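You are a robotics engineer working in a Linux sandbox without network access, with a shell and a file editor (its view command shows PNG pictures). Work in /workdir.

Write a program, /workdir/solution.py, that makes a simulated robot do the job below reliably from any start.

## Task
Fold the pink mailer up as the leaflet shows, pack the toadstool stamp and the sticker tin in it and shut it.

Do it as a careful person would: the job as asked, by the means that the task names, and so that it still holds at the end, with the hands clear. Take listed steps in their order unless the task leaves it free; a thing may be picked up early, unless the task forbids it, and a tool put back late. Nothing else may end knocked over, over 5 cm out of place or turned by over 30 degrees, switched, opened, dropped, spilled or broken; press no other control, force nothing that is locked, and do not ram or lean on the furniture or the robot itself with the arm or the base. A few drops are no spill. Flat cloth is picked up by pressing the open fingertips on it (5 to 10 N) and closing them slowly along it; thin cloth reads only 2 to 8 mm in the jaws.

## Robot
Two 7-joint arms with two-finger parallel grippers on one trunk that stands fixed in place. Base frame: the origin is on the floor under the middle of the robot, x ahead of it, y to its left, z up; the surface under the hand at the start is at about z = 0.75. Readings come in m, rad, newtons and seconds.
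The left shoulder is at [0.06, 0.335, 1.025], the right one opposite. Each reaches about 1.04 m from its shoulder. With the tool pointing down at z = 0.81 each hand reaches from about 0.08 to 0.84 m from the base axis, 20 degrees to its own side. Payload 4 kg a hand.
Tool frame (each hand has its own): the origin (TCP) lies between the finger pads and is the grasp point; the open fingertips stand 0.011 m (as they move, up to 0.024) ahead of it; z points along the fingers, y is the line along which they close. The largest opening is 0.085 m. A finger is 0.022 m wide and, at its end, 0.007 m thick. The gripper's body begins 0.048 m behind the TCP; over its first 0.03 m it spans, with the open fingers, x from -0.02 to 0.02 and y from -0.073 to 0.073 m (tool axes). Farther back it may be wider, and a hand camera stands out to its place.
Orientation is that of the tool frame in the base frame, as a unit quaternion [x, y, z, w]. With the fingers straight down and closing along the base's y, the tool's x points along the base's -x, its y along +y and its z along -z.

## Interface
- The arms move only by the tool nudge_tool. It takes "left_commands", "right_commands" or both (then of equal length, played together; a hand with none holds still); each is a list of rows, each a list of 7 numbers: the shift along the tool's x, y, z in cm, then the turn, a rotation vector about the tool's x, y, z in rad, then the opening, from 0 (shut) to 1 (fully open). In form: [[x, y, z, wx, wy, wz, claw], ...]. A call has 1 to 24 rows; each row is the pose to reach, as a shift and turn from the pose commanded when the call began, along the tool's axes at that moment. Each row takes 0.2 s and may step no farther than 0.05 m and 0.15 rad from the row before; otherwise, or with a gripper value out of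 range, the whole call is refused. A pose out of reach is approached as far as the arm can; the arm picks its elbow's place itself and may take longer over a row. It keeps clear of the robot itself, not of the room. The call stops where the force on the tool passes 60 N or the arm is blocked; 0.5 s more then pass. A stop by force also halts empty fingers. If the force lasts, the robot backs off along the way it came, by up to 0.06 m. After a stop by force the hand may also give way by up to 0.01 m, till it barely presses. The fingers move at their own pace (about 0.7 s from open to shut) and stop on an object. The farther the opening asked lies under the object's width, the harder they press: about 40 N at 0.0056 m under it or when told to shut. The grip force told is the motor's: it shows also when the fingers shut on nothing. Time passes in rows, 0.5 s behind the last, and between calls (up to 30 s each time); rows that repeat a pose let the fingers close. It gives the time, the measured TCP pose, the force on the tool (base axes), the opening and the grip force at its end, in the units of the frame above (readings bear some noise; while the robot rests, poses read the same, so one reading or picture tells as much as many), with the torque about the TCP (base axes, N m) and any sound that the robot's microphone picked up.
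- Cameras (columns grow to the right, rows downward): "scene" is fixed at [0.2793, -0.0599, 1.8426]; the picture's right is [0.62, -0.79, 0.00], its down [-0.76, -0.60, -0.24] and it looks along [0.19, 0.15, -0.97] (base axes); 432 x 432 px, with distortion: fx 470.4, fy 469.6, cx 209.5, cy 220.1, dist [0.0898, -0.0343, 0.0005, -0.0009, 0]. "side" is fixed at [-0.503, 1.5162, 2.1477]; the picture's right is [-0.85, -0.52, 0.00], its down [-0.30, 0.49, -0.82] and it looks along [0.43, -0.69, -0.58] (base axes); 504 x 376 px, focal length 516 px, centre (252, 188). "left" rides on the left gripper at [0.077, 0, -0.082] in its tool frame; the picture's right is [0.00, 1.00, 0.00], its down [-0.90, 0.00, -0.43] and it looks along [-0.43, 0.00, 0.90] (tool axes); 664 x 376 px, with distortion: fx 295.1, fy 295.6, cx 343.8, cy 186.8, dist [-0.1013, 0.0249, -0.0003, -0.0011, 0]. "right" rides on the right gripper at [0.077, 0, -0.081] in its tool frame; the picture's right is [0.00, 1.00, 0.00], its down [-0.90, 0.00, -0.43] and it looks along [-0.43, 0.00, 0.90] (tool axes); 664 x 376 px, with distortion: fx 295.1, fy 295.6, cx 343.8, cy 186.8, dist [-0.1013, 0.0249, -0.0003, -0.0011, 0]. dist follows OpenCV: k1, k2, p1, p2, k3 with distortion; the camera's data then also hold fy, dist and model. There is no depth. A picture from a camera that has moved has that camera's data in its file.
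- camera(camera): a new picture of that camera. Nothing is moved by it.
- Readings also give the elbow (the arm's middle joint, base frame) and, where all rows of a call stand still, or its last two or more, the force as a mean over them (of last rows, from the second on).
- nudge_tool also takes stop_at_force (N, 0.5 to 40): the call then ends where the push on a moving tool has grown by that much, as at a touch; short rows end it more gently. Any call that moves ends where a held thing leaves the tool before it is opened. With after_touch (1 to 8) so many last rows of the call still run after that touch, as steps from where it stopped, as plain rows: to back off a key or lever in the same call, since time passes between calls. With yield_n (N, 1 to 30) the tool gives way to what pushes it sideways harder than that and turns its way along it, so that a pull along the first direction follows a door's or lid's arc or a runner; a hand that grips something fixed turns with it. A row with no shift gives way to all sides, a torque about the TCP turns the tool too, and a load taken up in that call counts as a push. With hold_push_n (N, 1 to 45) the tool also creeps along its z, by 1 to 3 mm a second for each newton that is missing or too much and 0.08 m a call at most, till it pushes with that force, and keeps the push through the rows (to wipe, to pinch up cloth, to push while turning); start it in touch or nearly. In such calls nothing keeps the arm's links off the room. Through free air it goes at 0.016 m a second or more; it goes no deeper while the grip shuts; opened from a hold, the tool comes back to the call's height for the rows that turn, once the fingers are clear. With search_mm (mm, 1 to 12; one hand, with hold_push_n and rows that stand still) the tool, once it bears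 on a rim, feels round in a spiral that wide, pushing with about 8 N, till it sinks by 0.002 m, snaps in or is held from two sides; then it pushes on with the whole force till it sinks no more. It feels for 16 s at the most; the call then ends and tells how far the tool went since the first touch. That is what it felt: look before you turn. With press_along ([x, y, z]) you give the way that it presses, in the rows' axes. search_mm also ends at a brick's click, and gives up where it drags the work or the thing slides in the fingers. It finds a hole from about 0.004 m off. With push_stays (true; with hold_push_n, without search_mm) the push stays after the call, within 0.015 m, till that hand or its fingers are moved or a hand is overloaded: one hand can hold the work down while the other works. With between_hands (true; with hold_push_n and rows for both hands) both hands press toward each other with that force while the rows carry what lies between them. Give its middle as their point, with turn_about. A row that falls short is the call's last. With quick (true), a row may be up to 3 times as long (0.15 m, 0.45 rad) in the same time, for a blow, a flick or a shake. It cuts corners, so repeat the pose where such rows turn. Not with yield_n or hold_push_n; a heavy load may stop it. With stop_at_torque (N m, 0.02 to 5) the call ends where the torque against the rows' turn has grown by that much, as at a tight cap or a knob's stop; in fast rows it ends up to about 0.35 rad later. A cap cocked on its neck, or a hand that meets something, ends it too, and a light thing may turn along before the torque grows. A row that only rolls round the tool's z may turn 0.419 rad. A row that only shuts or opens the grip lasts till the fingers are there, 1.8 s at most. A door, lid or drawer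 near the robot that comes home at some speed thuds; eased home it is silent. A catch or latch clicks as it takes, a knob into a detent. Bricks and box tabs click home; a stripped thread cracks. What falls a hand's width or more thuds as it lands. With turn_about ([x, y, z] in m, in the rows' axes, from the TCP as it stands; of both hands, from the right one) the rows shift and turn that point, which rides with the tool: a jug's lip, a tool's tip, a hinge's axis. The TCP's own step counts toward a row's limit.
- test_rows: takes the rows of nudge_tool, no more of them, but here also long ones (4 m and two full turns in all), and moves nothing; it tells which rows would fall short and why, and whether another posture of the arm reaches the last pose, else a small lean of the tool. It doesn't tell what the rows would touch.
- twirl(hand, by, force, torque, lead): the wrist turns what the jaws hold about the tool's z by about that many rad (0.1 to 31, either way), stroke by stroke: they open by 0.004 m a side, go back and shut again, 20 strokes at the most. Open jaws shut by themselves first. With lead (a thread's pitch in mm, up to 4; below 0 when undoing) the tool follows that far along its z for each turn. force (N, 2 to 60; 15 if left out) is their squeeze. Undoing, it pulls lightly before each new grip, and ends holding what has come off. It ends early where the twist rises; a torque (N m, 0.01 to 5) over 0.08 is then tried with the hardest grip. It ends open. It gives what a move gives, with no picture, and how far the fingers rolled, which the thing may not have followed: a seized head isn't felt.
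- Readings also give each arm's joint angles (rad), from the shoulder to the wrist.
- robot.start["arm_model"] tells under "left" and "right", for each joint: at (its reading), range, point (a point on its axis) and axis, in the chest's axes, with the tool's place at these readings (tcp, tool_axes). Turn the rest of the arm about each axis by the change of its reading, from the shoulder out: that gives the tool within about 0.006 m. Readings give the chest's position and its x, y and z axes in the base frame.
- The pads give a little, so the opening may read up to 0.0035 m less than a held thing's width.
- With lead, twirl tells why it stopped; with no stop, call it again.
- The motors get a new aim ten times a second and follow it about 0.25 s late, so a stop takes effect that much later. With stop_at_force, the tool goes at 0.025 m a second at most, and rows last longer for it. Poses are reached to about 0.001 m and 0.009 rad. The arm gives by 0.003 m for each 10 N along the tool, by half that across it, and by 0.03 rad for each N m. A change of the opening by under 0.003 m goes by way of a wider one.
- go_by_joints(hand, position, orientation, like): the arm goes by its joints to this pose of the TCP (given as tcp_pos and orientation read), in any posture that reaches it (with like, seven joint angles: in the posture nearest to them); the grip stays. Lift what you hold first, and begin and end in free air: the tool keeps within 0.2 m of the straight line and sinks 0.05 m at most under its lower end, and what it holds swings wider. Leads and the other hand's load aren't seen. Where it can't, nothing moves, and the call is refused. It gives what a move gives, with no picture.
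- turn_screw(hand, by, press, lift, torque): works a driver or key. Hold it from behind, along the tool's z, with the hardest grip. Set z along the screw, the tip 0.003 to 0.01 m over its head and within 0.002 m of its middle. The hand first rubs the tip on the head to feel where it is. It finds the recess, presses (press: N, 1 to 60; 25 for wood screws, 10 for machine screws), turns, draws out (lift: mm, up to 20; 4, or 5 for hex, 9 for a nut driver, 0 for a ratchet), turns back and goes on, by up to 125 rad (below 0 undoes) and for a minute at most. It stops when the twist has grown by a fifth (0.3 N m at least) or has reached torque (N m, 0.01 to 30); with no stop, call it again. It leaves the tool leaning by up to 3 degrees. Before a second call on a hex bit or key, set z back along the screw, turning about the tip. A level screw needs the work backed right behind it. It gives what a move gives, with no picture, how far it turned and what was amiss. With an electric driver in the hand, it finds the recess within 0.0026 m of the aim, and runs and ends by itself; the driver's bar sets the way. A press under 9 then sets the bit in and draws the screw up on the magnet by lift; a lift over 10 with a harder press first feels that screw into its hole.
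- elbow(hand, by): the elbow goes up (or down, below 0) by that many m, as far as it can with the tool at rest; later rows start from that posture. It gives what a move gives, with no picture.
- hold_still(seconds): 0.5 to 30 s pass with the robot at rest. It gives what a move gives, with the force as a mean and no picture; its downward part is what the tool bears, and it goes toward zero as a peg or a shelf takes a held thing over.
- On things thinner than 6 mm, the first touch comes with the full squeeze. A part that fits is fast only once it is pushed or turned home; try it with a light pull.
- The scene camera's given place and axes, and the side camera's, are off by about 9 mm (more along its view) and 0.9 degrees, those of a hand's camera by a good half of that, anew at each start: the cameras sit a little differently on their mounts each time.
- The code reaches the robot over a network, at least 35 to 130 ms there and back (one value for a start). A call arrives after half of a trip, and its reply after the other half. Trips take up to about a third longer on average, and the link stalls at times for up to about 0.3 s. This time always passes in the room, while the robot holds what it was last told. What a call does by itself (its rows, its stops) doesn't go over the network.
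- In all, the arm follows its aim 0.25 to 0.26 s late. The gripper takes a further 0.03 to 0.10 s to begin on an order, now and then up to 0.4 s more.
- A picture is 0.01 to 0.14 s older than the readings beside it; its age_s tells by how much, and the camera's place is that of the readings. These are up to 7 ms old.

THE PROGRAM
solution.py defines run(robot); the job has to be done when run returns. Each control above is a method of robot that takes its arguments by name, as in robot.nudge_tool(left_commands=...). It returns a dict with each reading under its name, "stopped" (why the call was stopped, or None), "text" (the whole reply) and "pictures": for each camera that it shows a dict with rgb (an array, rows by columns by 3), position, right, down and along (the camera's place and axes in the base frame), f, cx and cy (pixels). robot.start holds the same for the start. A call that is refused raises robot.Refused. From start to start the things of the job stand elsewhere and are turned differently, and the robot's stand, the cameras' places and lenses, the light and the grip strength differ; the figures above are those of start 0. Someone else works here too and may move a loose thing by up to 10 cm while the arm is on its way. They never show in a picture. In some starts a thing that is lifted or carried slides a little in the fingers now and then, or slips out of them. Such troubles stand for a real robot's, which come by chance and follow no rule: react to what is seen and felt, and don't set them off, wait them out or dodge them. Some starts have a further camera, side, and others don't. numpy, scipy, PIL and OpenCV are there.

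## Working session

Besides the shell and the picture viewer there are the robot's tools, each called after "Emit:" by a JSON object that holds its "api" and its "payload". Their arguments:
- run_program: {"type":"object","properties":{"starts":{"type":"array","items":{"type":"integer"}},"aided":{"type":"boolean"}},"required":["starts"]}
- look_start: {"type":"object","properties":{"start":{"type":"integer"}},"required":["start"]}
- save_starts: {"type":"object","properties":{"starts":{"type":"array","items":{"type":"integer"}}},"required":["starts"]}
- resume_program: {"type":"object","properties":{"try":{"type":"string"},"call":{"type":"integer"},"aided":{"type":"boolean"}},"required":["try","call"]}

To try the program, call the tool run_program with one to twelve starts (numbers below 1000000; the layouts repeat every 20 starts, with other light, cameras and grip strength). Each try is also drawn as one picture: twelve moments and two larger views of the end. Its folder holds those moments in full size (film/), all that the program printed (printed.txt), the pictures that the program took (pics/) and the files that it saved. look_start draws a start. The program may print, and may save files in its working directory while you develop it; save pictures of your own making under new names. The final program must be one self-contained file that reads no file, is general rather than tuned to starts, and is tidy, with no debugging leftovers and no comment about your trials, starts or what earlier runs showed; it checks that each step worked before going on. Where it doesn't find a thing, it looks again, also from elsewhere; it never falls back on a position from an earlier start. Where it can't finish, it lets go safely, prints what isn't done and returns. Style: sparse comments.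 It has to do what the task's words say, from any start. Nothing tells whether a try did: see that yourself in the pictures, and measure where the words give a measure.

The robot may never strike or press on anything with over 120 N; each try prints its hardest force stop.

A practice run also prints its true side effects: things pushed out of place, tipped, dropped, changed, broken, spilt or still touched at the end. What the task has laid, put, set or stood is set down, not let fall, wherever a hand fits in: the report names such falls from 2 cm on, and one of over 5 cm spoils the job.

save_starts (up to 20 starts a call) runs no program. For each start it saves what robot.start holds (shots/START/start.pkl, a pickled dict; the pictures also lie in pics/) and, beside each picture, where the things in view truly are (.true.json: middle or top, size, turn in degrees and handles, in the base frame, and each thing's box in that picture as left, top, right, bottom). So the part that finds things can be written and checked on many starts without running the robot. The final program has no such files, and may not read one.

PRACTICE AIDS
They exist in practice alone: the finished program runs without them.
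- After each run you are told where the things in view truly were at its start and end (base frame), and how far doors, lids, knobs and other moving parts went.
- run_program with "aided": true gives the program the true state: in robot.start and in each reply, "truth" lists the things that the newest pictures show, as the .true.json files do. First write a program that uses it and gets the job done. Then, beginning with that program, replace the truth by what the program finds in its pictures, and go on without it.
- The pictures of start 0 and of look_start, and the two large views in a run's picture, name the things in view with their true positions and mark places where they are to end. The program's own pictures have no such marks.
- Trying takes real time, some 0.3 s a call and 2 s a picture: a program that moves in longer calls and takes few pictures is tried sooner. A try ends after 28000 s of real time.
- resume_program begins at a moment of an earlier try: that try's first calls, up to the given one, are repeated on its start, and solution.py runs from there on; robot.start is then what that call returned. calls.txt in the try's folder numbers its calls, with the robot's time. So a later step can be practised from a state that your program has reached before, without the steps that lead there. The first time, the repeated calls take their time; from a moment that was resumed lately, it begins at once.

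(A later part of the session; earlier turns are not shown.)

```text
truly, at the end (base frame, m): pink mailer middle [0.528, 0.067, 0.751], turned -85.0 degrees; toadstool stamp middle [0.524, 0.112, 0.762], turned -174.0 degrees; pink mailer inside top [0.532, 0.067, 0.753], turned -85.0 degrees; sticker tin middle [0.525, 0.048, 0.761], turned -167.0 degrees; pink mailer left wall top middle [0.521, 0.152, 0.811], turned to 81.0 degrees (shut 90.0, open 0.0); pink mailer right wall top middle [0.534, -0.018, 0.811], turned to 81.3 degrees (shut 90.0, open 0.0); pink mailer left outer wall middle [0.521, 0.155, 0.781], turned to 89.6 degrees (shut 90.0, open 0.0); pink mailer left lid wing middle [0.521, 0.143, 0.789], turned to 90.6 degrees (shut 90.0, open 0.0); pink mailer right outer wall middle [0.535, -0.021, 0.781], turned to 89.6 degrees (shut 90.0, open 0.0); pink mailer right lid wing middle [0.534, -0.01, 0.789], turned to 90.7 degrees (shut 90.0, open 0.0); pink mailer left back ear middle [0.55, 0.154, 0.779], turned to 89.5 degrees (shut 90.0, open 0.0); pink mailer left inner wall middle [0.521, 0.148, 0.783], turned to 98.3 degrees (shut 90.0, open 0.0); pink mailer right inner wall middle [0.534, -0.014, 0.783], turned to 97.9 degrees (shut 90.0, open 0.0); pink mailer right front ear middle [0.502, -0.021, 0.781], turned to 89.5 degrees (shut 90.0, open 0.0); pink mailer right back ear middle [0.564, -0.016, 0.779], turned to 89.5 degrees (shut 90.0, open 0.0); pink mailer left front ear middle [0.489, 0.149, 0.781], turned to 89.4 degrees (shut 90.0, open 0.0)
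truly, parts that move: pink mailer lid turns from 90 (shut) to 0 (open) degrees: -0 at the start, -6.2 to 89.1 on the way, 89.1 at the end; pink mailer right lid wing turns from 90 (shut) to 0 (open) degrees: 0 at the start, 0 to 172 on the way, 90.7 at the end; pink mailer back wall turns from 90 (shut) to 0 (open) degrees: -0 at the start, -0 to 152 on the way, 91.3 at the end; pink mailer tuck flap turns from 90 (shut) to 0 (open) degrees: -0 at the start, -0 to 101.5 on the way, 90.2 at the end; pink mailer right back ear turns from 90 (shut) to 0 (open) degrees: 0 at the start, -37.2 to 164.4 on the way, 89.5 at the end; pink mailer left lid wing turns from 90 (shut) to 0 (open) degrees: 0 at the start, 0 to 172 on the way, 90.6 at the end; pink mailer left back ear turns from 90 (shut) to 0 (open) degrees: 0 at the start, -37.2 to 164.6 on the way, 89.5 at the end; pink mailer right outer wall turns from 90 (shut) to 0 (open) degrees: -0 at the start, -0 to 90.4 on the way, 89.6 at the end
[422] The mailer is folded, packed and shut.
END 528,67 5 t0 bw=91 fw=86 lbe=90 lfe=89 liw=98 llw=91 low=90 lwt=81 l=89 rbe=90 rfe=90 riw=98 rlw=91 row=90 rwt=81 tf=90

start 80: the program ran to its end; ended at 770 s after 407 calls; force stops 0; side effects: none; picture: runs/045_start80/film.png
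truly, at the start (base frame, m): pink mailer middle [0.506, -0.005, 0.751], turned -128.0 degrees; toadstool stamp middle [0.492, 0.349, 0.759], turned -169.0 degrees; pink mailer inside top [0.509, -0.007, 0.753], turned -128.0 degrees; sticker tin middle [0.42, -0.338, 0.758], turned -7.0 degrees; pink mailer left front ear middle [0.508, 0.131, 0.751], turned to -0.0 degrees (shut 90.0, open 0.0); pink mailer right back ear middle [0.503, -0.14, 0.751], turned to 0.0 degrees (shut 90.0, open 0.0); pink mailer right lid wing middle [0.575, -0.184, 0.751], turned to 0.0 degrees (shut 90.0, open 0.0); pink mailer right inner wall middle [0.393, -0.149, 0.751], turned to 0.0 degrees (shut 90.0, open 0.0); pink mailer right wall top middle [0.413, -0.123, 0.751], turned to 0.0 degrees (shut 90.0, open 0.0); pink mailer right outer wall middle [0.433, -0.098, 0.751], turned to -0.0 degrees (shut 90.0, open 0.0); pink mailer left inner wall middle [0.618, 0.14, 0.751], turned to 0.0 degrees (shut 90.0, open 0.0); pink mailer left wall top middle [0.598, 0.114, 0.751], turned to 0.0 degrees (shut 90.0, open 0.0); pink mailer left outer wall middle [0.578, 0.088, 0.751], turned to -0.0 degrees (shut 90.0, open 0.0); pink mailer lid middle [0.635, -0.106, 0.751], turned to -0.0 degrees (shut 90.0, open 0.0); pink mailer back wall middle [0.571, -0.056, 0.751], turned to -0.0 degrees (shut 90.0, open 0.0); pink mailer front wall middle [0.44, 0.046, 0.751], turned to 0.0 degrees (shut 90.0, open 0.0)
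truly, at the end (base frame, m): pink mailer middle [0.532, 0.072, 0.751], turned -84.0 degrees; toadstool stamp middle [0.525, 0.119, 0.762], turned 8.0 degrees; pink mailer inside top [0.536, 0.072, 0.753], turned -84.0 degrees; sticker tin middle [0.529, 0.053, 0.761], turned 59.0 degrees; pink mailer right wall top middle [0.541, -0.013, 0.811], turned to 81.7 degrees (shut 90.0, open 0.0); pink mailer left wall top middle [0.522, 0.157, 0.811], turned to 83.0 degrees (shut 90.0, open 0.0); pink mailer right outer wall middle [0.541, -0.016, 0.781], turned to 89.6 degrees (shut 90.0, open 0.0); pink mailer right lid wing middle [0.54, -0.004, 0.787], turned to 90.2 degrees (shut 90.0, open 0.0); pink mailer right front ear middle [0.51, -0.016, 0.781], turned to 89.5 degrees (shut 90.0, open 0.0); pink mailer right inner wall middle [0.54, -0.009, 0.782], turned to 97.5 degrees (shut 90.0, open 0.0); pink mailer left outer wall middle [0.522, 0.16, 0.781], turned to 89.6 degrees (shut 90.0, open 0.0); pink mailer left back ear middle [0.552, 0.16, 0.779], turned to 89.5 degrees (shut 90.0, open 0.0); pink mailer left lid wing middle [0.524, 0.148, 0.787], turned to 90.8 degrees (shut 90.0, open 0.0); pink mailer right back ear middle [0.57, -0.009, 0.779], turned to 89.5 degrees (shut 90.0, open 0.0); pink mailer left inner wall middle [0.523, 0.153, 0.782], turned to 96.3 degrees (shut 90.0, open 0.0); pink mailer left front ear middle [0.491, 0.153, 0.781], turned to 89.5 degrees (shut 90.0, open 0.0)
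truly, parts that move: pink mailer left front ear turns from 90 (shut) to 0 (open) degrees: -0 at the start, -37.1 to 172 on the way, 89.5 at the end; pink mailer right back ear turns from 90 (shut) to 0 (open) degrees: 0 at the start, -32.3 to 165.7 on the way, 89.5 at the end; pink mailer right lid wing turns from 90 (shut) to 0 (open) degrees: 0 at the start, 0 to 172 on the way, 90.2 at the end; pink mailer right inner wall turns from 90 (shut) to 0 (open) degrees: 0 at the start, 0 to 100.5 on the way, 97.5 at the end; pink mailer right wall top turns from 90 (shut) to 0 (open) degrees: 0 at the start, -0.8 to 99 on the way, 81.7 at the end; pink mailer right outer wall turns from 90 (shut) to 0 (open) degrees: -0 at the start, -0.1 to 90.4 on the way, 89.6 at the end; pink mailer left inner wall turns from 90 (shut) to 0 (open) degrees: 0 at the start, 0 to 99.2 on the way, 96.3 at the end; pink mailer left wall top turns from 90 (shut) to 0 (open) degrees: 0 at the start, -0.8 to 99 on the way, 83 at the end
[284] trouble when trying to pack the stamp: stopped in row 12 (left hand): the held thing left the tool; the commanded pose is now the measured one
[407] The mailer is folded, packed and shut.
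END 532,72 6 t0 bw=91 fw=88 lbe=90 lfe=90 liw=96 llw=91 low=90 lwt=83 l=91 rbe=90 rfe=90 riw=98 rlw=90 row=90 rwt=82 tf=89

start 83: the program ran to its end; ended at 769 s after 412 calls; force stops 0; side effects: none; picture: runs/045_start83/film.png
truly, at the start (base frame, m): pink mailer middle [0.386, -0.08, 0.751], turned -66.0 degrees; toadstool stamp middle [0.431, 0.216, 0.759], turned 71.0 degrees; pink mailer inside top [0.389, -0.078, 0.753], turned -66.0 degrees; sticker tin middle [0.538, -0.335, 0.758], turned -167.0 degrees; pink mailer right inner wall middle [0.461, -0.247, 0.751], turned to 0.0 degrees (shut 90.0, open 0.0); pink mailer right wall top middle [0.448, -0.217, 0.751], turned to 0.0 degrees (shut 90.0, open 0.0); pink mailer right outer wall middle [0.434, -0.187, 0.751], turned to -0.0 degrees (shut 90.0, open 0.0); pink mailer right back ear middle [0.505, -0.145, 0.751], turned to 0.0 degrees (shut 90.0, open 0.0); pink mailer right front ear middle [0.356, -0.212, 0.751], turned to -0.0 degrees (shut 90.0, open 0.0); pink mailer left lid wing middle [0.496, 0.078, 0.751], turned to 0.0 degrees (shut 90.0, open 0.0); pink mailer left back ear middle [0.416, 0.053, 0.751], turned to 0.0 degrees (shut 90.0, open 0.0); pink mailer left wall top middle [0.324, 0.058, 0.751], turned to 0.0 degrees (shut 90.0, open 0.0); pink mailer left outer wall middle [0.337, 0.028, 0.751], turned to -0.0 degrees (shut 90.0, open 0.0); pink mailer left inner wall middle [0.311, 0.087, 0.751], turned to 0.0 degrees (shut 90.0, open 0.0); pink mailer lid middle [0.536, -0.012, 0.751], turned to -0.0 degrees (shut 90.0, open 0.0); pink mailer right lid wing middle [0.577, -0.102, 0.751], turned to 0.0 degrees (shut 90.0, open 0.0)
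truly, at the end (base frame, m): pink mailer middle [0.529, 0.074, 0.751], turned -88.0 degrees; toadstool stamp middle [0.527, 0.12, 0.762], turned 3.0 degrees; pink mailer inside top [0.533, 0.074, 0.753], turned -88.0 degrees; pink mailer right wall top middle [0.533, -0.012, 0.811], turned to 80.5 degrees (shut 90.0, open 0.0); pink mailer left wall top middle [0.525, 0.159, 0.811], turned to 81.3 degrees (shut 90.0, open 0.0); pink mailer right outer wall middle [0.533, -0.015, 0.781], turned to 89.6 degrees (shut 90.0, open 0.0); pink mailer right lid wing middle [0.533, -0.003, 0.788], turned to 90.6 degrees (shut 90.0, open 0.0); pink mailer left outer wall middle [0.525, 0.162, 0.781], turned to 89.6 degrees (shut 90.0, open 0.0); pink mailer right inner wall middle [0.533, -0.008, 0.783], turned to 98.7 degrees (shut 90.0, open 0.0); pink mailer left lid wing middle [0.526, 0.15, 0.788], turned to 90.8 degrees (shut 90.0, open 0.0); pink mailer left back ear middle [0.555, 0.16, 0.779], turned to 89.5 degrees (shut 90.0, open 0.0); pink mailer right front ear middle [0.501, -0.013, 0.781], turned to 89.5 degrees (shut 90.0, open 0.0); pink mailer left inner wall middle [0.526, 0.155, 0.783], turned to 97.9 degrees (shut 90.0, open 0.0); pink mailer right back ear middle [0.562, -0.01, 0.779], turned to 89.5 degrees (shut 90.0, open 0.0); pink mailer left front ear middle [0.494, 0.157, 0.781], turned to 89.5 degrees (shut 90.0, open 0.0); pink mailer lid middle [0.529, 0.074, 0.809], turned to 90.0 degrees (shut 90.0, open 0.0)
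truly, parts that move: pink mailer right inner wall turns from 90 (shut) to 0 (open) degrees: 0 at the start, 0 to 108 on the way, 98.7 at the end; pink mailer right wall top turns from 90 (shut) to 0 (open) degrees: 0 at the start, -0.9 to 99 on the way, 80.5 at the end; pink mailer right outer wall turns from 90 (shut) to 0 (open) degrees: -0 at the start, -0.1 to 90.4 on the way, 89.6 at the end; pink mailer right back ear turns from 90 (shut) to 0 (open) degrees: 0 at the start, -36.6 to 166.8 on the way, 89.5 at the end; pink mailer right front ear turns from 90 (shut) to 0 (open) degrees: -0 at the start, -36.6 to 170.9 on the way, 89.5 at the end; pink mailer left lid wing turns from 90 (shut) to 0 (open) degrees: 0 at the start, 0 to 172 on the way, 90.8 at the end; pink mailer left back ear turns from 90 (shut) to 0 (open) degrees: 0 at the start, -36.6 to 165.9 on the way, 89.5 at the end; pink mailer left wall top turns from 90 (shut) to 0 (open) degrees: 0 at the start, -0.8 to 99 on the way, 81.3 at the end
[412] The mailer is folded, packed and shut.
END 529,74 2 t0 bw=91 fw=87 lbe=90 lfe=90 liw=98 llw=91 low=90 lwt=81 l=90 rbe=90 rfe=90 riw=99 rlw=91 row=90 rwt=80 tf=90

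start 87: the program ran to its end; ended at 766 s after 424 calls; force stops 0; side effects: none; picture: runs/045_start87/film.png
truly, at the start (base frame, m): pink mailer middle [0.475, -0.044, 0.751], turned -135.0 degrees; toadstool stamp middle [0.542, 0.329, 0.759], turned -115.0 degrees; pink mailer inside top [0.478, -0.047, 0.753], turned -135.0 degrees; sticker tin middle [0.445, -0.306, 0.758], turned 140.0 degrees; pink mailer right back ear middle [0.457, -0.179, 0.751], turned to 0.0 degrees (shut 90.0, open 0.0); pink mailer right wall top middle [0.369, -0.151, 0.751], turned to 0.0 degrees (shut 90.0, open 0.0); pink mailer right inner wall middle [0.347, -0.174, 0.751], turned to 0.0 degrees (shut 90.0, open 0.0); pink mailer right outer wall middle [0.392, -0.128, 0.751], turned to -0.0 degrees (shut 90.0, open 0.0); pink mailer left front ear middle [0.494, 0.09, 0.751], turned to -0.0 degrees (shut 90.0, open 0.0); pink mailer right lid wing middle [0.523, -0.23, 0.751], turned to 0.0 degrees (shut 90.0, open 0.0); pink mailer front wall middle [0.417, 0.014, 0.751], turned to 0.0 degrees (shut 90.0, open 0.0); pink mailer right front ear middle [0.341, -0.064, 0.751], turned to -0.0 degrees (shut 90.0, open 0.0); pink mailer back wall middle [0.534, -0.103, 0.751], turned to -0.0 degrees (shut 90.0, open 0.0); pink mailer left outer wall middle [0.558, 0.04, 0.751], turned to -0.0 degrees (shut 90.0, open 0.0); pink mailer left wall top middle [0.581, 0.063, 0.751], turned to 0.0 degrees (shut 90.0, open 0.0); pink mailer lid middle [0.592, -0.16, 0.751], turned to -0.0 degrees (shut 90.0, open 0.0)
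truly, at the end (base frame, m): pink mailer middle [0.532, 0.071, 0.751], turned -90.0 degrees; toadstool stamp middle [0.53, 0.116, 0.762], turned -179.0 degrees; pink mailer inside top [0.536, 0.071, 0.753], turned -90.0 degrees; sticker tin middle [0.529, 0.054, 0.761], turned -160.0 degrees; pink mailer right wall top middle [0.532, -0.014, 0.811], turned to 81.7 degrees (shut 90.0, open 0.0); pink mailer left wall top middle [0.531, 0.156, 0.811], turned to 82.9 degrees (shut 90.0, open 0.0); pink mailer right outer wall middle [0.532, -0.018, 0.781], turned to 89.6 degrees (shut 90.0, open 0.0); pink mailer left outer wall middle [0.531, 0.159, 0.781], turned to 89.6 degrees (shut 90.0, open 0.0); pink mailer right lid wing middle [0.533, -0.006, 0.787], turned to 90.4 degrees (shut 90.0, open 0.0); pink mailer left lid wing middle [0.532, 0.148, 0.787], turned to 90.4 degrees (shut 90.0, open 0.0); pink mailer right inner wall middle [0.532, -0.01, 0.783], turned to 97.5 degrees (shut 90.0, open 0.0); pink mailer left inner wall middle [0.531, 0.152, 0.782], turned to 96.4 degrees (shut 90.0, open 0.0); pink mailer right back ear middle [0.562, -0.014, 0.779], turned to 89.5 degrees (shut 90.0, open 0.0); pink mailer left back ear middle [0.561, 0.156, 0.779], turned to 89.5 degrees (shut 90.0, open 0.0); pink mailer right front ear middle [0.501, -0.014, 0.781], turned to 89.5 degrees (shut 90.0, open 0.0); pink mailer left front ear middle [0.5, 0.156, 0.781], turned to 89.4 degrees (shut 90.0, open 0.0)
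truly, parts that move: pink mailer right back ear turns from 90 (shut) to 0 (open) degrees: 0 at the start, -35 to 164.8 on the way, 89.5 at the end; pink mailer right wall top turns from 90 (shut) to 0 (open) degrees: 0 at the start, -0.9 to 99.1 on the way, 81.7 at the end; pink mailer right inner wall turns from 90 (shut) to 0 (open) degrees: 0 at the start, 0 to 109.7 on the way, 97.5 at the end; pink mailer right outer wall turns from 90 (shut) to 0 (open) degrees: -0 at the start, -0 to 90.4 on the way, 89.6 at the end; pink mailer left front ear turns from 90 (shut) to 0 (open) degrees: -0 at the start, -38.1 to 172 on the way, 89.4 at the end; pink mailer right lid wing turns from 90 (shut) to 0 (open) degrees: 0 at the start, 0 to 172 on the way, 90.4 at the end; pink mailer front wall turns from 90 (shut) to 0 (open) degrees: 0 at the start, 0 to 152.4 on the way, 86.9 at the end; pink mailer right front ear turns from 90 (shut) to 0 (open) degrees: -0 at the start, -38.1 to 172 on the way, 89.5 at the end
[424] The mailer is folded, packed and shut.
END 532,71 0 t0 bw=91 fw=87 lbe=90 lfe=89 liw=96 llw=90 low=90 lwt=83 l=91 rbe=90 rfe=90 riw=98 rlw=90 row=90 rwt=82 tf=89

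start 88: the program ran to its end; ended at 739 s after 396 calls; force stops 0; side effects: none; picture: runs/045_start88/film.png
truly, at the start (base frame, m): pink mailer middle [0.47, 0.014, 0.751], turned -59.0 degrees; toadstool stamp middle [0.463, 0.25, 0.759], turned -178.0 degrees; pink mailer inside top [0.473, 0.017, 0.753], turned -59.0 degrees; sticker tin middle [0.489, -0.268, 0.758], turned -115.0 degrees; pink mailer left back ear middle [0.484, 0.149, 0.751], turned to 0.0 degrees (shut 90.0, open 0.0); pink mailer left lid wing middle [0.561, 0.184, 0.751], turned to 0.0 degrees (shut 90.0, open 0.0); pink mailer left inner wall middle [0.376, 0.172, 0.751], turned to 0.0 degrees (shut 90.0, open 0.0); pink mailer left wall top middle [0.393, 0.144, 0.751], turned to 0.0 degrees (shut 90.0, open 0.0); pink mailer left outer wall middle [0.409, 0.116, 0.751], turned to -0.0 degrees (shut 90.0, open 0.0); pink mailer right inner wall middle [0.564, -0.143, 0.751], turned to 0.0 degrees (shut 90.0, open 0.0); pink mailer right front ear middle [0.455, -0.12, 0.751], turned to -0.0 degrees (shut 90.0, open 0.0); pink mailer right wall top middle [0.547, -0.115, 0.751], turned to 0.0 degrees (shut 90.0, open 0.0); pink mailer lid middle [0.611, 0.099, 0.751], turned to -0.0 degrees (shut 90.0, open 0.0); pink mailer back wall middle [0.541, 0.057, 0.751], turned to -0.0 degrees (shut 90.0, open 0.0); pink mailer right outer wall middle [0.53, -0.087, 0.751], turned to -0.0 degrees (shut 90.0, open 0.0); pink mailer tuck flap middle [0.678, 0.139, 0.751], turned to -0.0 degrees (shut 90.0, open 0.0)
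truly, at the end (base frame, m): pink mailer middle [0.526, 0.064, 0.751], turned -86.0 degrees; toadstool stamp middle [0.463, 0.42, 0.759], turned -177.0 degrees; pink mailer inside top [0.53, 0.064, 0.753], turned -86.0 degrees; sticker tin middle [0.488, -0.353, 0.758], turned -115.0 degrees; pink mailer left lid wing middle [0.584, 0.166, 0.862], turned to -1.3 degrees (shut 90.0, open 0.0); pink mailer right lid wing middle [0.595, -0.031, 0.863], turned to 0.0 degrees (shut 90.0, open 0.0); pink mailer left inner wall middle [0.516, 0.227, 0.81], turned to 1.0 degrees (shut 90.0, open 0.0); pink mailer right inner wall middle [0.534, -0.063, 0.797], turned to 36.9 degrees (shut 90.0, open 0.0); pink mailer left wall top middle [0.518, 0.202, 0.789], turned to 1.0 degrees (shut 90.0, open 0.0); pink mailer tuck flap middle [0.596, 0.068, 0.939], turned to 0.9 degrees (shut 90.0, open 0.0); pink mailer right wall top middle [0.535, -0.081, 0.77], turned to 76.1 degrees (shut 90.0, open 0.0); pink mailer left outer wall middle [0.519, 0.175, 0.769], turned to 37.1 degrees (shut 90.0, open 0.0); pink mailer left back ear middle [0.553, 0.152, 0.781], turned to 86.7 degrees (shut 90.0, open 0.0); pink mailer right front ear middle [0.499, -0.023, 0.781], turned to 90.8 degrees (shut 90.0, open 0.0); pink mailer right back ear middle [0.564, -0.021, 0.781], turned to 85.8 degrees (shut 90.0, open 0.0); pink mailer right outer wall middle [0.533, -0.053, 0.759], turned to 15.1 degrees (shut 90.0, open 0.0)
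truly, parts that move: pink mailer left back ear turns from 90 (shut) to 0 (open) degrees: 0 at the start, -34.6 to 164.9 on the way, 86.7 at the end; pink mailer left lid wing turns from 90 (shut) to 0 (open) degrees: 0 at the start, -1.4 to 0 on the way, -1.3 at the end; pink mailer left inner wall turns from 90 (shut) to 0 (open) degrees: 0 at the start, 0 to 5.6 on the way, 1 at the end; pink mailer left wall top turns from 90 (shut) to 0 (open) degrees: 0 at the start, -0.9 to 6.3 on the way, 1 at the end; pink mailer left outer wall turns from 90 (shut) to 0 (open) degrees: -0 at the start, -0.1 to 86.3 on the way, 37.1 at the end; pink mailer right inner wall turns from 90 (shut) to 0 (open) degrees: 0 at the start, 0 to 110.8 on the way, 36.9 at the end; pink mailer right front ear turns from 90 (shut) to 0 (open) degrees: -0 at the start, -37.5 to 171.9 on the way, 90.8 at the end; pink mailer right wall top turns from 90 (shut) to 0 (open) degrees: 0 at the start, -0.8 to 138.2 on the way, 76.1 at the end
[396] Stopped: could not click the right inner wall home. Not done: fold the side walls, pack the stamp and the tin, shut the lid.
END 526,64 4 t0 bw=86 fw=86 lbe=87 lfe=90 liw=1 llw=-1 low=37 lwt=1 l=-1 rbe=86 rfe=91 riw=37 row=15 rwt=76

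start 91: the program ran to its end; ended at 708 s after 395 calls; force stops 0; side effects: none; picture: runs/045_start91/film.png
truly, at the start (base frame, m): pink mailer middle [0.523, 0.014, 0.751], turned -147.0 degrees; toadstool stamp middle [0.507, 0.394, 0.759], turned 102.0 degrees; pink mailer inside top [0.525, 0.011, 0.753], turned -147.0 degrees; sticker tin middle [0.335, -0.261, 0.758], turned -64.0 degrees; pink mailer right back ear middle [0.477, -0.113, 0.751], turned to 0.0 degrees (shut 90.0, open 0.0); pink mailer right inner wall middle [0.37, -0.086, 0.751], turned to 0.0 degrees (shut 90.0, open 0.0); pink mailer right lid wing middle [0.531, -0.178, 0.751], turned to 0.0 degrees (shut 90.0, open 0.0); pink mailer right wall top middle [0.397, -0.068, 0.751], turned to 0.0 degrees (shut 90.0, open 0.0); pink mailer right outer wall middle [0.424, -0.05, 0.751], turned to -0.0 degrees (shut 90.0, open 0.0); pink mailer left front ear middle [0.569, 0.142, 0.751], turned to -0.0 degrees (shut 90.0, open 0.0); pink mailer front wall middle [0.477, 0.083, 0.751], turned to 0.0 degrees (shut 90.0, open 0.0); pink mailer back wall middle [0.568, -0.055, 0.751], turned to -0.0 degrees (shut 90.0, open 0.0); pink mailer lid middle [0.613, -0.123, 0.751], turned to -0.0 degrees (shut 90.0, open 0.0); pink mailer right front ear middle [0.387, 0.023, 0.751], turned to -0.0 degrees (shut 90.0, open 0.0); pink mailer tuck flap middle [0.656, -0.188, 0.751], turned to -0.0 degrees (shut 90.0, open 0.0); pink mailer left outer wall middle [0.621, 0.079, 0.751], turned to -0.0 degrees (shut 90.0, open 0.0)
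truly, at the end (base frame, m): pink mailer middle [0.528, 0.072, 0.751], turned -88.0 degrees; pink mailer inside top [0.532, 0.072, 0.753], turned -88.0 degrees; sticker tin middle [0.526, 0.055, 0.761], turned -3.0 degrees; pink mailer right wall top middle [0.531, -0.013, 0.811], turned to 83.9 degrees (shut 90.0, open 0.0); pink mailer left wall top middle [0.524, 0.157, 0.811], turned to 84.7 degrees (shut 90.0, open 0.0); pink mailer right outer wall middle [0.531, -0.016, 0.781], turned to 89.6 degrees (shut 90.0, open 0.0); pink mailer left outer wall middle [0.524, 0.161, 0.781], turned to 89.5 degrees (shut 90.0, open 0.0); pink mailer right lid wing middle [0.531, -0.004, 0.787], turned to 90.5 degrees (shut 90.0, open 0.0); pink mailer right inner wall middle [0.531, -0.009, 0.782], turned to 95.4 degrees (shut 90.0, open 0.0); pink mailer left lid wing middle [0.525, 0.149, 0.787], turned to 90.6 degrees (shut 90.0, open 0.0); pink mailer right front ear middle [0.498, -0.014, 0.782], turned to 89.4 degrees (shut 90.0, open 0.0); pink mailer left back ear middle [0.554, 0.159, 0.779], turned to 89.5 degrees (shut 90.0, open 0.0); pink mailer left inner wall middle [0.524, 0.154, 0.782], turned to 94.6 degrees (shut 90.0, open 0.0); pink mailer right back ear middle [0.56, -0.012, 0.779], turned to 89.5 degrees (shut 90.0, open 0.0); pink mailer left front ear middle [0.491, 0.156, 0.782], turned to 89.5 degrees (shut 90.0, open 0.0); pink mailer lid middle [0.528, 0.072, 0.808], turned to 91.0 degrees (shut 90.0, open 0.0)
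truly, parts that move: pink mailer right back ear turns from 90 (shut) to 0 (open) degrees: 0 at the start, -31.1 to 163.8 on the way, 89.5 at the end; pink mailer right inner wall turns from 90 (shut) to 0 (open) degrees: 0 at the start, 0 to 98.6 on the way, 95.4 at the end; pink mailer right lid wing turns from 90 (shut) to 0 (open) degrees: 0 at the start, 0 to 172 on the way, 90.5 at the end; pink mailer right wall top turns from 90 (shut) to 0 (open) degrees: 0 at the start, -0.9 to 99.1 on the way, 83.9 at the end; pink mailer right outer wall turns from 90 (shut) to 0 (open) degrees: -0 at the start, -0.1 to 90.3 on the way, 89.6 at the end; pink mailer left front ear turns from 90 (shut) to 0 (open) degrees: -0 at the start, -35.6 to 172 on the way, 89.5 at the end; pink mailer front wall turns from 90 (shut) to 0 (open) degrees: 0 at the start, 0 to 151.8 on the way, 84.5 at the end; pink mailer back wall turns from 90 (shut) to 0 (open) degrees: -0 at the start, -0 to 150.1 on the way, 91.3 at the end
[395] The mailer is folded, packed and shut.
END 528,72 2 t0 bw=91 fw=84 lbe=90 lfe=90 liw=95 llw=91 low=90 lwt=85 l=91 rbe=90 rfe=89 riw=95 rlw=90 row=90 rwt=84 tf=88

start 81: the program ran to its end; ended at 804 s after 427 calls; force stops 0; side effects: none; picture: runs/045_start81/film.png
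truly, at the start (base frame, m): pink mailer middle [0.538, 0.055, 0.751], turned 163.0 degrees; toadstool stamp middle [0.472, 0.282, 0.759], turned 106.0 degrees; pink mailer inside top [0.537, 0.051, 0.753], turned 163.0 degrees; sticker tin middle [0.496, -0.25, 0.758], turned 150.0 degrees; pink mailer tuck flap middle [0.467, -0.177, 0.751], turned to -0.0 degrees (shut 90.0, open 0.0); pink mailer lid middle [0.49, -0.102, 0.751], turned to -0.0 degrees (shut 90.0, open 0.0); pink mailer left lid wing middle [0.584, -0.132, 0.751], turned to 0.0 degrees (shut 90.0, open 0.0); pink mailer right front ear middle [0.459, 0.165, 0.751], turned to -0.0 degrees (shut 90.0, open 0.0); pink mailer right wall top middle [0.394, 0.099, 0.751], turned to 0.0 degrees (shut 90.0, open 0.0); pink mailer right outer wall middle [0.426, 0.09, 0.751], turned to -0.0 degrees (shut 90.0, open 0.0); pink mailer right inner wall middle [0.364, 0.109, 0.751], turned to 0.0 degrees (shut 90.0, open 0.0); pink mailer right lid wing middle [0.396, -0.074, 0.751], turned to 0.0 degrees (shut 90.0, open 0.0); pink mailer back wall middle [0.514, -0.025, 0.751], turned to -0.0 degrees (shut 90.0, open 0.0); pink mailer front wall middle [0.563, 0.134, 0.751], turned to 0.0 degrees (shut 90.0, open 0.0); pink mailer left back ear middle [0.618, -0.055, 0.751], turned to 0.0 degrees (shut 90.0, open 0.0); pink mailer right back ear middle [0.411, 0.009, 0.751], turned to 0.0 degrees (shut 90.0, open 0.0)
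truly, at the end (base frame, m): pink mailer middle [0.529, 0.07, 0.751], turned -87.0 degrees; toadstool stamp middle [0.525, 0.117, 0.762], turned 4.0 degrees; pink mailer inside top [0.533, 0.07, 0.753], turned -87.0 degrees; sticker tin middle [0.536, 0.056, 0.761], turned -146.0 degrees; pink mailer right wall top middle [0.533, -0.015, 0.811], turned to 83.2 degrees (shut 90.0, open 0.0); pink mailer left wall top middle [0.525, 0.155, 0.811], turned to 80.8 degrees (shut 90.0, open 0.0); pink mailer right outer wall middle [0.533, -0.018, 0.781], turned to 89.6 degrees (shut 90.0, open 0.0); pink mailer right lid wing middle [0.532, -0.007, 0.788], turned to 90.6 degrees (shut 90.0, open 0.0); pink mailer left outer wall middle [0.525, 0.159, 0.781], turned to 89.6 degrees (shut 90.0, open 0.0); pink mailer right inner wall middle [0.532, -0.011, 0.782], turned to 96.1 degrees (shut 90.0, open 0.0); pink mailer left lid wing middle [0.526, 0.147, 0.788], turned to 90.5 degrees (shut 90.0, open 0.0); pink mailer right front ear middle [0.501, -0.016, 0.781], turned to 89.5 degrees (shut 90.0, open 0.0); pink mailer left back ear middle [0.554, 0.156, 0.779], turned to 89.5 degrees (shut 90.0, open 0.0); pink mailer left inner wall middle [0.525, 0.151, 0.783], turned to 98.4 degrees (shut 90.0, open 0.0); pink mailer right back ear middle [0.562, -0.014, 0.779], turned to 89.5 degrees (shut 90.0, open 0.0); pink mailer left front ear middle [0.494, 0.154, 0.781], turned to 89.5 degrees (shut 90.0, open 0.0)
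truly, parts that move: pink mailer tuck flap turns from 90 (shut) to 0 (open) degrees: -0 at the start, -0 to 105.8 on the way, 89.6 at the end; pink mailer lid turns from 90 (shut) to 0 (open) degrees: -0 at the start, -6.6 to 89.9 on the way, 89.9 at the end; pink mailer left lid wing turns from 90 (shut) to 0 (open) degrees: 0 at the start, 0 to 172 on the way, 90.5 at the end; pink mailer right front ear turns from 90 (shut) to 0 (open) degrees: -0 at the start, -35.7 to 172 on the way, 89.5 at the end; pink mailer right wall top turns from 90 (shut) to 0 (open) degrees: 0 at the start, -0.9 to 99.1 on the way, 83.2 at the end; pink mailer right outer wall turns from 90 (shut) to 0 (open) degrees: -0 at the start, -0 to 90.4 on the way, 89.6 at the end; pink mailer right inner wall turns from 90 (shut) to 0 (open) degrees: 0 at the start, 0 to 100.3 on the way, 96.1 at the end; pink mailer right lid wing turns from 90 (shut) to 0 (open) degrees: 0 at the start, 0 to 172 on the way, 90.6 at the end
[22] trouble when trying to move the toadstool stamp out of the way: the toadstool stamp is not in the fingers
[427] The mailer is folded, packed and shut.
END 529,70 3 t0 bw=91 fw=88 lbe=90 lfe=90 liw=98 llw=90 low=90 lwt=81 l=90 rbe=90 rfe=90 riw=96 rlw=91 row=90 rwt=83 tf=90

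start 85: the program ran to its end; ended at 752 s after 400 calls; force stops 0; side effects: none; picture: runs/045_start85/film.png
truly, at the start (base frame, m): pink mailer middle [0.426, -0.031, 0.751], turned -92.0 degrees; toadstool stamp middle [0.508, 0.376, 0.759], turned -102.0 degrees; pink mailer inside top [0.43, -0.031, 0.753], turned -92.0 degrees; sticker tin middle [0.428, -0.413, 0.758], turned -43.0 degrees; pink mailer right outer wall middle [0.421, -0.149, 0.751], turned to -0.0 degrees (shut 90.0, open 0.0); pink mailer right wall top middle [0.42, -0.182, 0.751], turned to 0.0 degrees (shut 90.0, open 0.0); pink mailer left inner wall middle [0.433, 0.152, 0.751], turned to 0.0 degrees (shut 90.0, open 0.0); pink mailer right inner wall middle [0.419, -0.214, 0.751], turned to 0.0 degrees (shut 90.0, open 0.0); pink mailer left wall top middle [0.432, 0.12, 0.751], turned to 0.0 degrees (shut 90.0, open 0.0); pink mailer right back ear middle [0.503, -0.143, 0.751], turned to 0.0 degrees (shut 90.0, open 0.0); pink mailer right front ear middle [0.34, -0.136, 0.751], turned to -0.0 degrees (shut 90.0, open 0.0); pink mailer left outer wall middle [0.431, 0.087, 0.751], turned to -0.0 degrees (shut 90.0, open 0.0); pink mailer left front ear middle [0.349, 0.081, 0.751], turned to -0.0 degrees (shut 90.0, open 0.0); pink mailer left back ear middle [0.512, 0.074, 0.751], turned to 0.0 degrees (shut 90.0, open 0.0); pink mailer back wall middle [0.509, -0.034, 0.751], turned to -0.0 degrees (shut 90.0, open 0.0); pink mailer right lid wing middle [0.587, -0.136, 0.751], turned to 0.0 degrees (shut 90.0, open 0.0)
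truly, at the end (base frame, m): pink mailer middle [0.527, 0.071, 0.751], turned -88.0 degrees; toadstool stamp middle [0.524, 0.117, 0.762], turned -176.0 degrees; pink mailer inside top [0.531, 0.071, 0.753], turned -88.0 degrees; pink mailer left wall top middle [0.524, 0.156, 0.811], turned to 81.6 degrees (shut 90.0, open 0.0); pink mailer right wall top middle [0.531, -0.014, 0.811], turned to 80.6 degrees (shut 90.0, open 0.0); pink mailer left outer wall middle [0.523, 0.16, 0.781], turned to 89.6 degrees (shut 90.0, open 0.0); pink mailer right outer wall middle [0.531, -0.017, 0.781], turned to 89.6 degrees (shut 90.0, open 0.0); pink mailer left lid wing middle [0.525, 0.148, 0.787], turned to 90.6 degrees (shut 90.0, open 0.0); pink mailer right lid wing middle [0.531, -0.005, 0.787], turned to 90.8 degrees (shut 90.0, open 0.0); pink mailer left back ear middle [0.553, 0.157, 0.779], turned to 89.5 degrees (shut 90.0, open 0.0); pink mailer left inner wall middle [0.524, 0.152, 0.783], turned to 97.7 degrees (shut 90.0, open 0.0); pink mailer right inner wall middle [0.531, -0.01, 0.783], turned to 98.6 degrees (shut 90.0, open 0.0); pink mailer right front ear middle [0.5, -0.015, 0.781], turned to 89.5 degrees (shut 90.0, open 0.0); pink mailer right back ear middle [0.56, -0.013, 0.779], turned to 89.5 degrees (shut 90.0, open 0.0); pink mailer left front ear middle [0.492, 0.155, 0.781], turned to 89.5 degrees (shut 90.0, open 0.0); pink mailer lid middle [0.528, 0.071, 0.808], turned to 91.2 degrees (shut 90.0, open 0.0)
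truly, parts that move: pink mailer right outer wall turns from 90 (shut) to 0 (open) degrees: -0 at the start, -0 to 90.4 on the way, 89.6 at the end; pink mailer right wall top turns from 90 (shut) to 0 (open) degrees: 0 at the start, -0.9 to 99 on the way, 80.6 at the end; pink mailer left inner wall turns from 90 (shut) to 0 (open) degrees: 0 at the start, 0 to 100.1 on the way, 97.7 at the end; pink mailer right inner wall turns from 90 (shut) to 0 (open) degrees: 0 at the start, 0 to 108.4 on the way, 98.6 at the end; pink mailer left wall top turns from 90 (shut) to 0 (open) degrees: 0 at the start, -0.9 to 99.1 on the way, 81.6 at the end; pink mailer right back ear turns from 90 (shut) to 0 (open) degrees: 0 at the start, -35.2 to 163.4 on the way, 89.5 at the end; pink mailer right front ear turns from 90 (shut) to 0 (open) degrees: -0 at the start, -37.8 to 171.1 on the way, 89.5 at the end; pink mailer left outer wall turns from 90 (shut) to 0 (open) degrees: -0 at the start, -0.1 to 90.4 on the way, 89.6 at the end
[400] The mailer is folded, packed and shut.
END 527,71 2 t0 bw=91 fw=87 lbe=90 lfe=90 liw=98 llw=91 low=90 lwt=82 l=91 rbe=90 rfe=90 riw=99 rlw=91 row=90 rwt=81 tf=88

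start 93: the program ran to its end; ended at 760 s after 416 calls; force stops 0; side effects: none; picture: runs/045_start93/film.png
truly, at the start (base frame, m): pink mailer middle [0.421, 0.04, 0.751], turned -171.0 degrees; toadstool stamp middle [0.314, 0.22, 0.759], turned -3.0 degrees; pink mailer inside top [0.422, 0.036, 0.753], turned -171.0 degrees; sticker tin middle [0.387, -0.306, 0.758], turned 98.0 degrees; pink mailer left front ear middle [0.515, 0.138, 0.751], turned to -0.0 degrees (shut 90.0, open 0.0); pink mailer left outer wall middle [0.538, 0.059, 0.751], turned to -0.0 degrees (shut 90.0, open 0.0); pink mailer front wall middle [0.408, 0.121, 0.751], turned to 0.0 degrees (shut 90.0, open 0.0); pink mailer left wall top middle [0.57, 0.064, 0.751], turned to 0.0 degrees (shut 90.0, open 0.0); pink mailer left inner wall middle [0.602, 0.069, 0.751], turned to 0.0 degrees (shut 90.0, open 0.0); pink mailer left back ear middle [0.541, -0.023, 0.751], turned to 0.0 degrees (shut 90.0, open 0.0); pink mailer tuck flap middle [0.46, -0.199, 0.751], turned to -0.0 degrees (shut 90.0, open 0.0); pink mailer lid middle [0.448, -0.123, 0.751], turned to -0.0 degrees (shut 90.0, open 0.0); pink mailer right front ear middle [0.301, 0.103, 0.751], turned to -0.0 degrees (shut 90.0, open 0.0); pink mailer back wall middle [0.435, -0.042, 0.751], turned to -0.0 degrees (shut 90.0, open 0.0); pink mailer left lid wing middle [0.545, -0.107, 0.751], turned to 0.0 degrees (shut 90.0, open 0.0); pink mailer right lid wing middle [0.351, -0.139, 0.751], turned to 0.0 degrees (shut 90.0, open 0.0)
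truly, at the end (base frame, m): pink mailer middle [0.53, 0.066, 0.751], turned -84.0 degrees; toadstool stamp middle [0.525, 0.111, 0.762], turned -173.0 degrees; pink mailer inside top [0.534, 0.066, 0.753], turned -84.0 degrees; sticker tin middle [0.53, 0.05, 0.761], turned 162.0 degrees; pink mailer right wall top middle [0.539, -0.019, 0.811], turned to 83.0 degrees (shut 90.0, open 0.0); pink mailer left wall top middle [0.52, 0.151, 0.811], turned to 81.4 degrees (shut 90.0, open 0.0); pink mailer right outer wall middle [0.54, -0.022, 0.781], turned to 89.6 degrees (shut 90.0, open 0.0); pink mailer right lid wing middle [0.538, -0.01, 0.788], turned to 90.7 degrees (shut 90.0, open 0.0); pink mailer left outer wall middle [0.52, 0.154, 0.781], turned to 89.6 degrees (shut 90.0, open 0.0); pink mailer left lid wing middle [0.521, 0.142, 0.788], turned to 90.7 degrees (shut 90.0, open 0.0); pink mailer left back ear middle [0.549, 0.154, 0.779], turned to 89.5 degrees (shut 90.0, open 0.0); pink mailer right front ear middle [0.508, -0.022, 0.781], turned to 89.5 degrees (shut 90.0, open 0.0); pink mailer right inner wall middle [0.539, -0.015, 0.782], turned to 96.3 degrees (shut 90.0, open 0.0); pink mailer left inner wall middle [0.521, 0.147, 0.783], turned to 97.8 degrees (shut 90.0, open 0.0); pink mailer right back ear middle [0.568, -0.015, 0.779], turned to 89.5 degrees (shut 90.0, open 0.0); pink mailer left front ear middle [0.489, 0.147, 0.781], turned to 89.5 degrees (shut 90.0, open 0.0)
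truly, parts that move: pink mailer left front ear turns from 90 (shut) to 0 (open) degrees: -0 at the start, -38.8 to 171.7 on the way, 89.5 at the end; pink mailer left outer wall turns from 90 (shut) to 0 (open) degrees: -0 at the start, -0.1 to 90.4 on the way, 89.6 at the end; pink mailer front wall turns from 90 (shut) to 0 (open) degrees: 0 at the start, 0 to 152.7 on the way, 87.6 at the end; pink mailer left wall top turns from 90 (shut) to 0 (open) degrees: 0 at the start, -0.9 to 99 on the way, 81.4 at the end; pink mailer left inner wall turns from 90 (shut) to 0 (open) degrees: 0 at the start, 0 to 103.4 on the way, 97.8 at the end; pink mailer left back ear turns from 90 (shut) to 0 (open) degrees: 0 at the start, -36.4 to 165.1 on the way, 89.5 at the end; pink mailer tuck flap turns from 90 (shut) to 0 (open) degrees: -0 at the start, -0 to 106.8 on the way, 90.1 at the end; pink mailer lid turns from 90 (shut) to 0 (open) degrees: -0 at the start, -6.7 to 89.4 on the way, 89.4 at the end
[416] The mailer is folded, packed and shut.
END 530,66 6 t0 bw=91 fw=88 lbe=90 lfe=90 liw=98 llw=91 low=90 lwt=81 l=89 rbe=90 rfe=90 riw=96 rlw=91 row=90 rwt=83 tf=90

start 96: the program ran to its end; ended at 770 s after 418 calls; force stops 0; side effects: none; picture: runs/045_start96/film.png
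truly, at the start (base frame, m): pink mailer middle [0.397, -0.089, 0.751], turned -88.0 degrees; toadstool stamp middle [0.614, 0.308, 0.759], turned 92.0 degrees; pink mailer inside top [0.401, -0.089, 0.753], turned -88.0 degrees; sticker tin middle [0.503, -0.273, 0.758], turned -180.0 degrees; pink mailer left inner wall middle [0.389, 0.094, 0.751], turned to 0.0 degrees (shut 90.0, open 0.0); pink mailer right outer wall middle [0.402, -0.207, 0.751], turned to -0.0 degrees (shut 90.0, open 0.0); pink mailer right wall top middle [0.403, -0.24, 0.751], turned to 0.0 degrees (shut 90.0, open 0.0); pink mailer right inner wall middle [0.405, -0.272, 0.751], turned to 0.0 degrees (shut 90.0, open 0.0); pink mailer right back ear middle [0.483, -0.194, 0.751], turned to 0.0 degrees (shut 90.0, open 0.0); pink mailer left back ear middle [0.474, 0.023, 0.751], turned to 0.0 degrees (shut 90.0, open 0.0); pink mailer left wall top middle [0.391, 0.062, 0.751], turned to 0.0 degrees (shut 90.0, open 0.0); pink mailer right front ear middle [0.32, -0.201, 0.751], turned to -0.0 degrees (shut 90.0, open 0.0); pink mailer left lid wing middle [0.558, 0.016, 0.751], turned to 0.0 degrees (shut 90.0, open 0.0); pink mailer left outer wall middle [0.392, 0.029, 0.751], turned to -0.0 degrees (shut 90.0, open 0.0); pink mailer back wall middle [0.48, -0.086, 0.751], turned to -0.0 degrees (shut 90.0, open 0.0); pink mailer front wall middle [0.314, -0.093, 0.751], turned to 0.0 degrees (shut 90.0, open 0.0)
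truly, at the end (base frame, m): pink mailer middle [0.529, 0.067, 0.751], turned -85.0 degrees; toadstool stamp middle [0.531, 0.11, 0.762], turned 4.0 degrees; pink mailer inside top [0.533, 0.067, 0.753], turned -85.0 degrees; sticker tin middle [0.528, 0.046, 0.761], turned -115.0 degrees; pink mailer right wall top middle [0.537, -0.018, 0.811], turned to 80.7 degrees (shut 90.0, open 0.0); pink mailer left wall top middle [0.521, 0.152, 0.811], turned to 81.5 degrees (shut 90.0, open 0.0); pink mailer right outer wall middle [0.537, -0.021, 0.781], turned to 89.6 degrees (shut 90.0, open 0.0); pink mailer right lid wing middle [0.537, -0.01, 0.787], turned to 89.8 degrees (shut 90.0, open 0.0); pink mailer right inner wall middle [0.537, -0.014, 0.783], turned to 98.5 degrees (shut 90.0, open 0.0); pink mailer right front ear middle [0.505, -0.021, 0.781], turned to 89.5 degrees (shut 90.0, open 0.0); pink mailer left outer wall middle [0.52, 0.155, 0.781], turned to 89.6 degrees (shut 90.0, open 0.0); pink mailer left back ear middle [0.55, 0.154, 0.779], turned to 89.5 degrees (shut 90.0, open 0.0); pink mailer left lid wing middle [0.522, 0.143, 0.787], turned to 90.5 degrees (shut 90.0, open 0.0); pink mailer right back ear middle [0.566, -0.015, 0.779], turned to 89.5 degrees (shut 90.0, open 0.0); pink mailer left inner wall middle [0.521, 0.148, 0.783], turned to 97.8 degrees (shut 90.0, open 0.0); pink mailer left front ear middle [0.489, 0.149, 0.781], turned to 89.4 degrees (shut 90.0, open 0.0)
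truly, parts that move: pink mailer left inner wall turns from 90 (shut) to 0 (open) degrees: 0 at the start, 0 to 102.7 on the way, 97.8 at the end; pink mailer right outer wall turns from 90 (shut) to 0 (open) degrees: -0 at the start, -0.1 to 90.4 on the way, 89.6 at the end; pink mailer right wall top turns from 90 (shut) to 0 (open) degrees: 0 at the start, -0.8 to 99 on the way, 80.7 at the end; pink mailer right inner wall turns from 90 (shut) to 0 (open) degrees: 0 at the start, 0 to 109.8 on the way, 98.5 at the end; pink mailer right back ear turns from 90 (shut) to 0 (open) degrees: 0 at the start, -33.6 to 164 on the way, 89.5 at the end; pink mailer left back ear turns from 90 (shut) to 0 (open) degrees: 0 at the start, -33.6 to 165.2 on the way, 89.5 at the end; pink mailer left wall top turns from 90 (shut) to 0 (open) degrees: 0 at the start, -0.9 to 99.1 on the way, 81.5 at the end; pink mailer right front ear turns from 90 (shut) to 0 (open) degrees: -0 at the start, -37.8 to 171.7 on the way, 89.5 at the end
[418] The mailer is folded, packed and shut.
END 529,67 5 t0 bw=91 fw=87 lbe=90 lfe=89 liw=98 llw=90 low=90 lwt=82 l=91 rbe=90 rfe=90 riw=98 rlw=90 row=90 rwt=81 tf=89
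```

```bash
cd /workdir; grep -n "" runs/045_start88/dev.txt | sed -n '/lift the left outer/,$p' | cut -d: -f2- | cut -c1-200 | sed -E 's/ (lbe|lfe|liw|low|lwt|llw|l)=[-0-9]+//g; s/ ear--=.*outer-=[0-9]+//' | sed -n '7,48p'; echo
```

```text
[239] SEEN 517,70 1 wall-=79 wall+=75 ear+-=93 ear++=86 outer+=44 1.000
[239] > click the right inner wall home
[244] ear 2.7 l [86.4 26.5 31.3] F [0.3 0.3 0.8] 519,71 1 t0 bw=75 fw=79 rbe=86 rfe=91 tf=1
[246] pressed l [85.9 21.1 24.9] F [ 0.7 -1.9  6.9] 520,70 2 t0 bw=87 fw=79 rbe=86 rfe=91 tf=1
[247] pressed l [86.  20.4 23.5] F [ 0.7 -3.   7.8] 520,70 2 t0 bw=89 fw=79 rbe=86 rfe=91 tf=1
[249] poke r [ 40.6 -60.4  42.4] F [ 0.3 -0.4  0.4] 525,67 5 t0 bw=90 fw=87 rbe=86 rfe=91 row=42
[252] 92 r [125.6  -3.8 102.9] F [ 0.1 -0.4  0.1] 525,68 5 t0 bw=90 rfe=91 riw=5 row=90 rwt=6
[253] 96 r [82.3 -3.3 54.1] F [0.3 0.6 1.6] 525,68 5 t0 rbe=90 rfe=91 riw=11 row=90 rwt=82
[254] 144 r [87.9 -3.  18.6] F [-1.3  0.6  0.9] 525,68 5 t0 fw=87 rbe=90 rfe=90 riw=41 row=90 rwt=99
[255] shut 33.8 r [79.5 -2.6 21.5] F [-1.3 -0.4  1.4] 526,67 5 t0 fw=87 rbe=90 rfe=90 riw=51 row=90 rwt=99
[256] shut 28.4 r [80.7 -1.9 13.1] F [-1.1 -1.8  5.9] 526,67 5 t0 fw=87 rbe=90 rfe=90 riw=60 row=90 rwt=99
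[257] shut 25.3 r [82.4 -1.9 13.6] F [-1.6  0.5  5.4] 526,67 5 t0 fw=87 rbe=89 rfe=89 riw=71 row=89 rwt=92
[258] shut 21.2 r [84.1 -2.2 13.9] F [-1.1 -0.3  5.6] 526,67 5 t0 fw=87 rbe=89 rfe=89 riw=86 row=89 rwt=82
[259] shut 20.8 r [84.1 -2.2 13.8] F [ 0.5 -2.4  7.5] 526,67 5 t0 fw=87 rbe=89 rfe=89 riw=88 row=89 rwt=80
[260] open r [82.3 -2.7 10.4] F [-0.4 -0.5  0.7] 526,67 5 t0 fw=87 rbe=89 rfe=89 riw=80 row=89 rwt=86
[261] shut 19.5 r [84.  -2.5 11. ] F [ 0.9 -1.6  0.8] 526,68 4 t0 fw=87 rbe=89 rfe=89 riw=93 row=89 rwt=77
[262] shut 13.4 r [85.6 -2.7 10.7] F [ 1.6 -2.   1.7] 526,69 4 t0 fw=87 rbe=90 rfe=90 riw=107 row=90 rwt=70
[263] shut 10.5 r [86.2 -3.3 10.6] F [ 2.9 -3.1  3.1] 526,70 4 t0 fw=87 rbe=90 rfe=90 riw=111 row=90 rwt=69
[265] light 10.7 r [87.  -3.  19.1] F [ 2.4 -2.1  0.4] 526,69 4 t0 fw=87 rbe=90 rfe=90 riw=111 row=90 rwt=69
[266] stroke 10.7 r [86.6 -1.6 12.9] F [ 3.1 -1.1  7.5] 526,69 4 t0 fw=87 rbe=90 rfe=90 riw=110 row=90 rwt=70
[267] open r [83.5 -2.9 10.2] F [-0.1  0.2  0. ] 526,69 4 t0 fw=87 rbe=90 rfe=90 riw=106 row=90 rwt=70
[268] shut 16.8 r [84.4 -2.8 10.1] F [-0.2 -0.3  0.1] 525,69 4 t0 fw=87 rbe=90 rfe=90 riw=106 row=90 rwt=70
[269] shut 12.3 r [85.7 -3.3  9.9] F [ 0.4 -0.6  0.4] 525,70 4 t0 fw=87 rbe=90 rfe=90 riw=109 row=90 rwt=70
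[270] shut 10.0 r [86.  -3.7  9.8] F [ 2.3 -2.7  0.8] 525,70 4 t0 fw=87 rbe=90 rfe=90 riw=111 row=90 rwt=69
[272] light 10.5 r [87.  -3.3 19.7] F [ 2.5 -1.6  0.2] 525,69 4 t0 fw=86 rbe=90 rfe=90 riw=111 row=90 rwt=70
[273] stroke 10.5 r [86.3 -1.3 14.3] F [ 2.8 -1.6  8. ] 525,70 4 t0 fw=86 rbe=90 rfe=90 riw=110 row=90 rwt=70
[274] open r [83.  -3.4 10.3] F [-0.7 -0.3 -0.2] 525,69 4 t0 fw=86 rbe=89 rfe=90 riw=98 row=89 rwt=71
[275]   STOP stopped in row 4 (right hand): the held thing left the tool; the commanded pose is now the measured one
[276] shut 18.0 r [84.1 -3.1 10.3] F [-0.8  0.3  1. ] 524,69 4 t0 fw=86 rbe=90 rfe=90 riw=100 row=89 rwt=72
[277] shut 10.4 r [86.5 -2.5  9.4] F [ 1.1 -0.9  1. ] 525,70 4 t0 fw=86 rbe=90 rfe=90 riw=111 row=90 rwt=69
[278]   STOP stopped in row 1 (right hand): the held thing left the tool; the commanded pose is now the measured one
[279] shut 10.2 r [85.1 -4.2  9.5] F [ 1.  -3.5  0.3] 524,71 3 t0 fw=86 rbe=90 rfe=90 riw=111 row=90 rwt=69
[281] light 10.5 r [86.8 -3.  19.6] F [ 3. -2.  0.] 524,69 3 t1 fw=86 rbe=90 rfe=90 riw=110 row=90 rwt=70
[282] stroke 10.5 r [86.2 -0.5 14. ] F [ 4.9 -2.2  7.5] 524,69 4 t0 fw=86 rbe=90 rfe=90 riw=110 row=90 rwt=70
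[283] open r [82.2 -1.3 10.7] F [-0.1  0.1  0.3] 522,68 3 t0 fw=86 rbe=89 rfe=90 riw=97 row=89 rwt=69
[284] up r [ 83.4  -1.5 122.3] F [0.  0.1 0.6] 520,68 2 t0 bw=92 riw=68 rwt=62 tf=1
[290] SEEN 520,68 2 wall-=86 wall+=86 ear+-=93 ear++=86 outer+=50 top+=50 inner+=103 1.000
[290] > click the right inner wall home
[295] ear 3.1 l [81.6 33.4 48.3] F [ 0.7  2.8 26. ] 520,65 1 t1 bw=84 fw=86 rbe=86 riw=63 tf=1
[297] pressed l [81.7 33.1 48.3] F [-2.1  5.  16.4] 520,65 1 t0 bw=84 fw=86 rbe=86 riw=63 tf=1
[298] pressed l [81.4 33.8 48.7] F [-0.5  1.4 17.1] 520,65 1 t1 bw=83 fw=86 rbe=86 riw=63 tf=1
[300] poke r [ 39.8 -63.1  42.4] F [ 2.8 -6.7  3.4] 521,65 2 t1 bw=83 fw=93 rfe=88 riw=63 row=51
```

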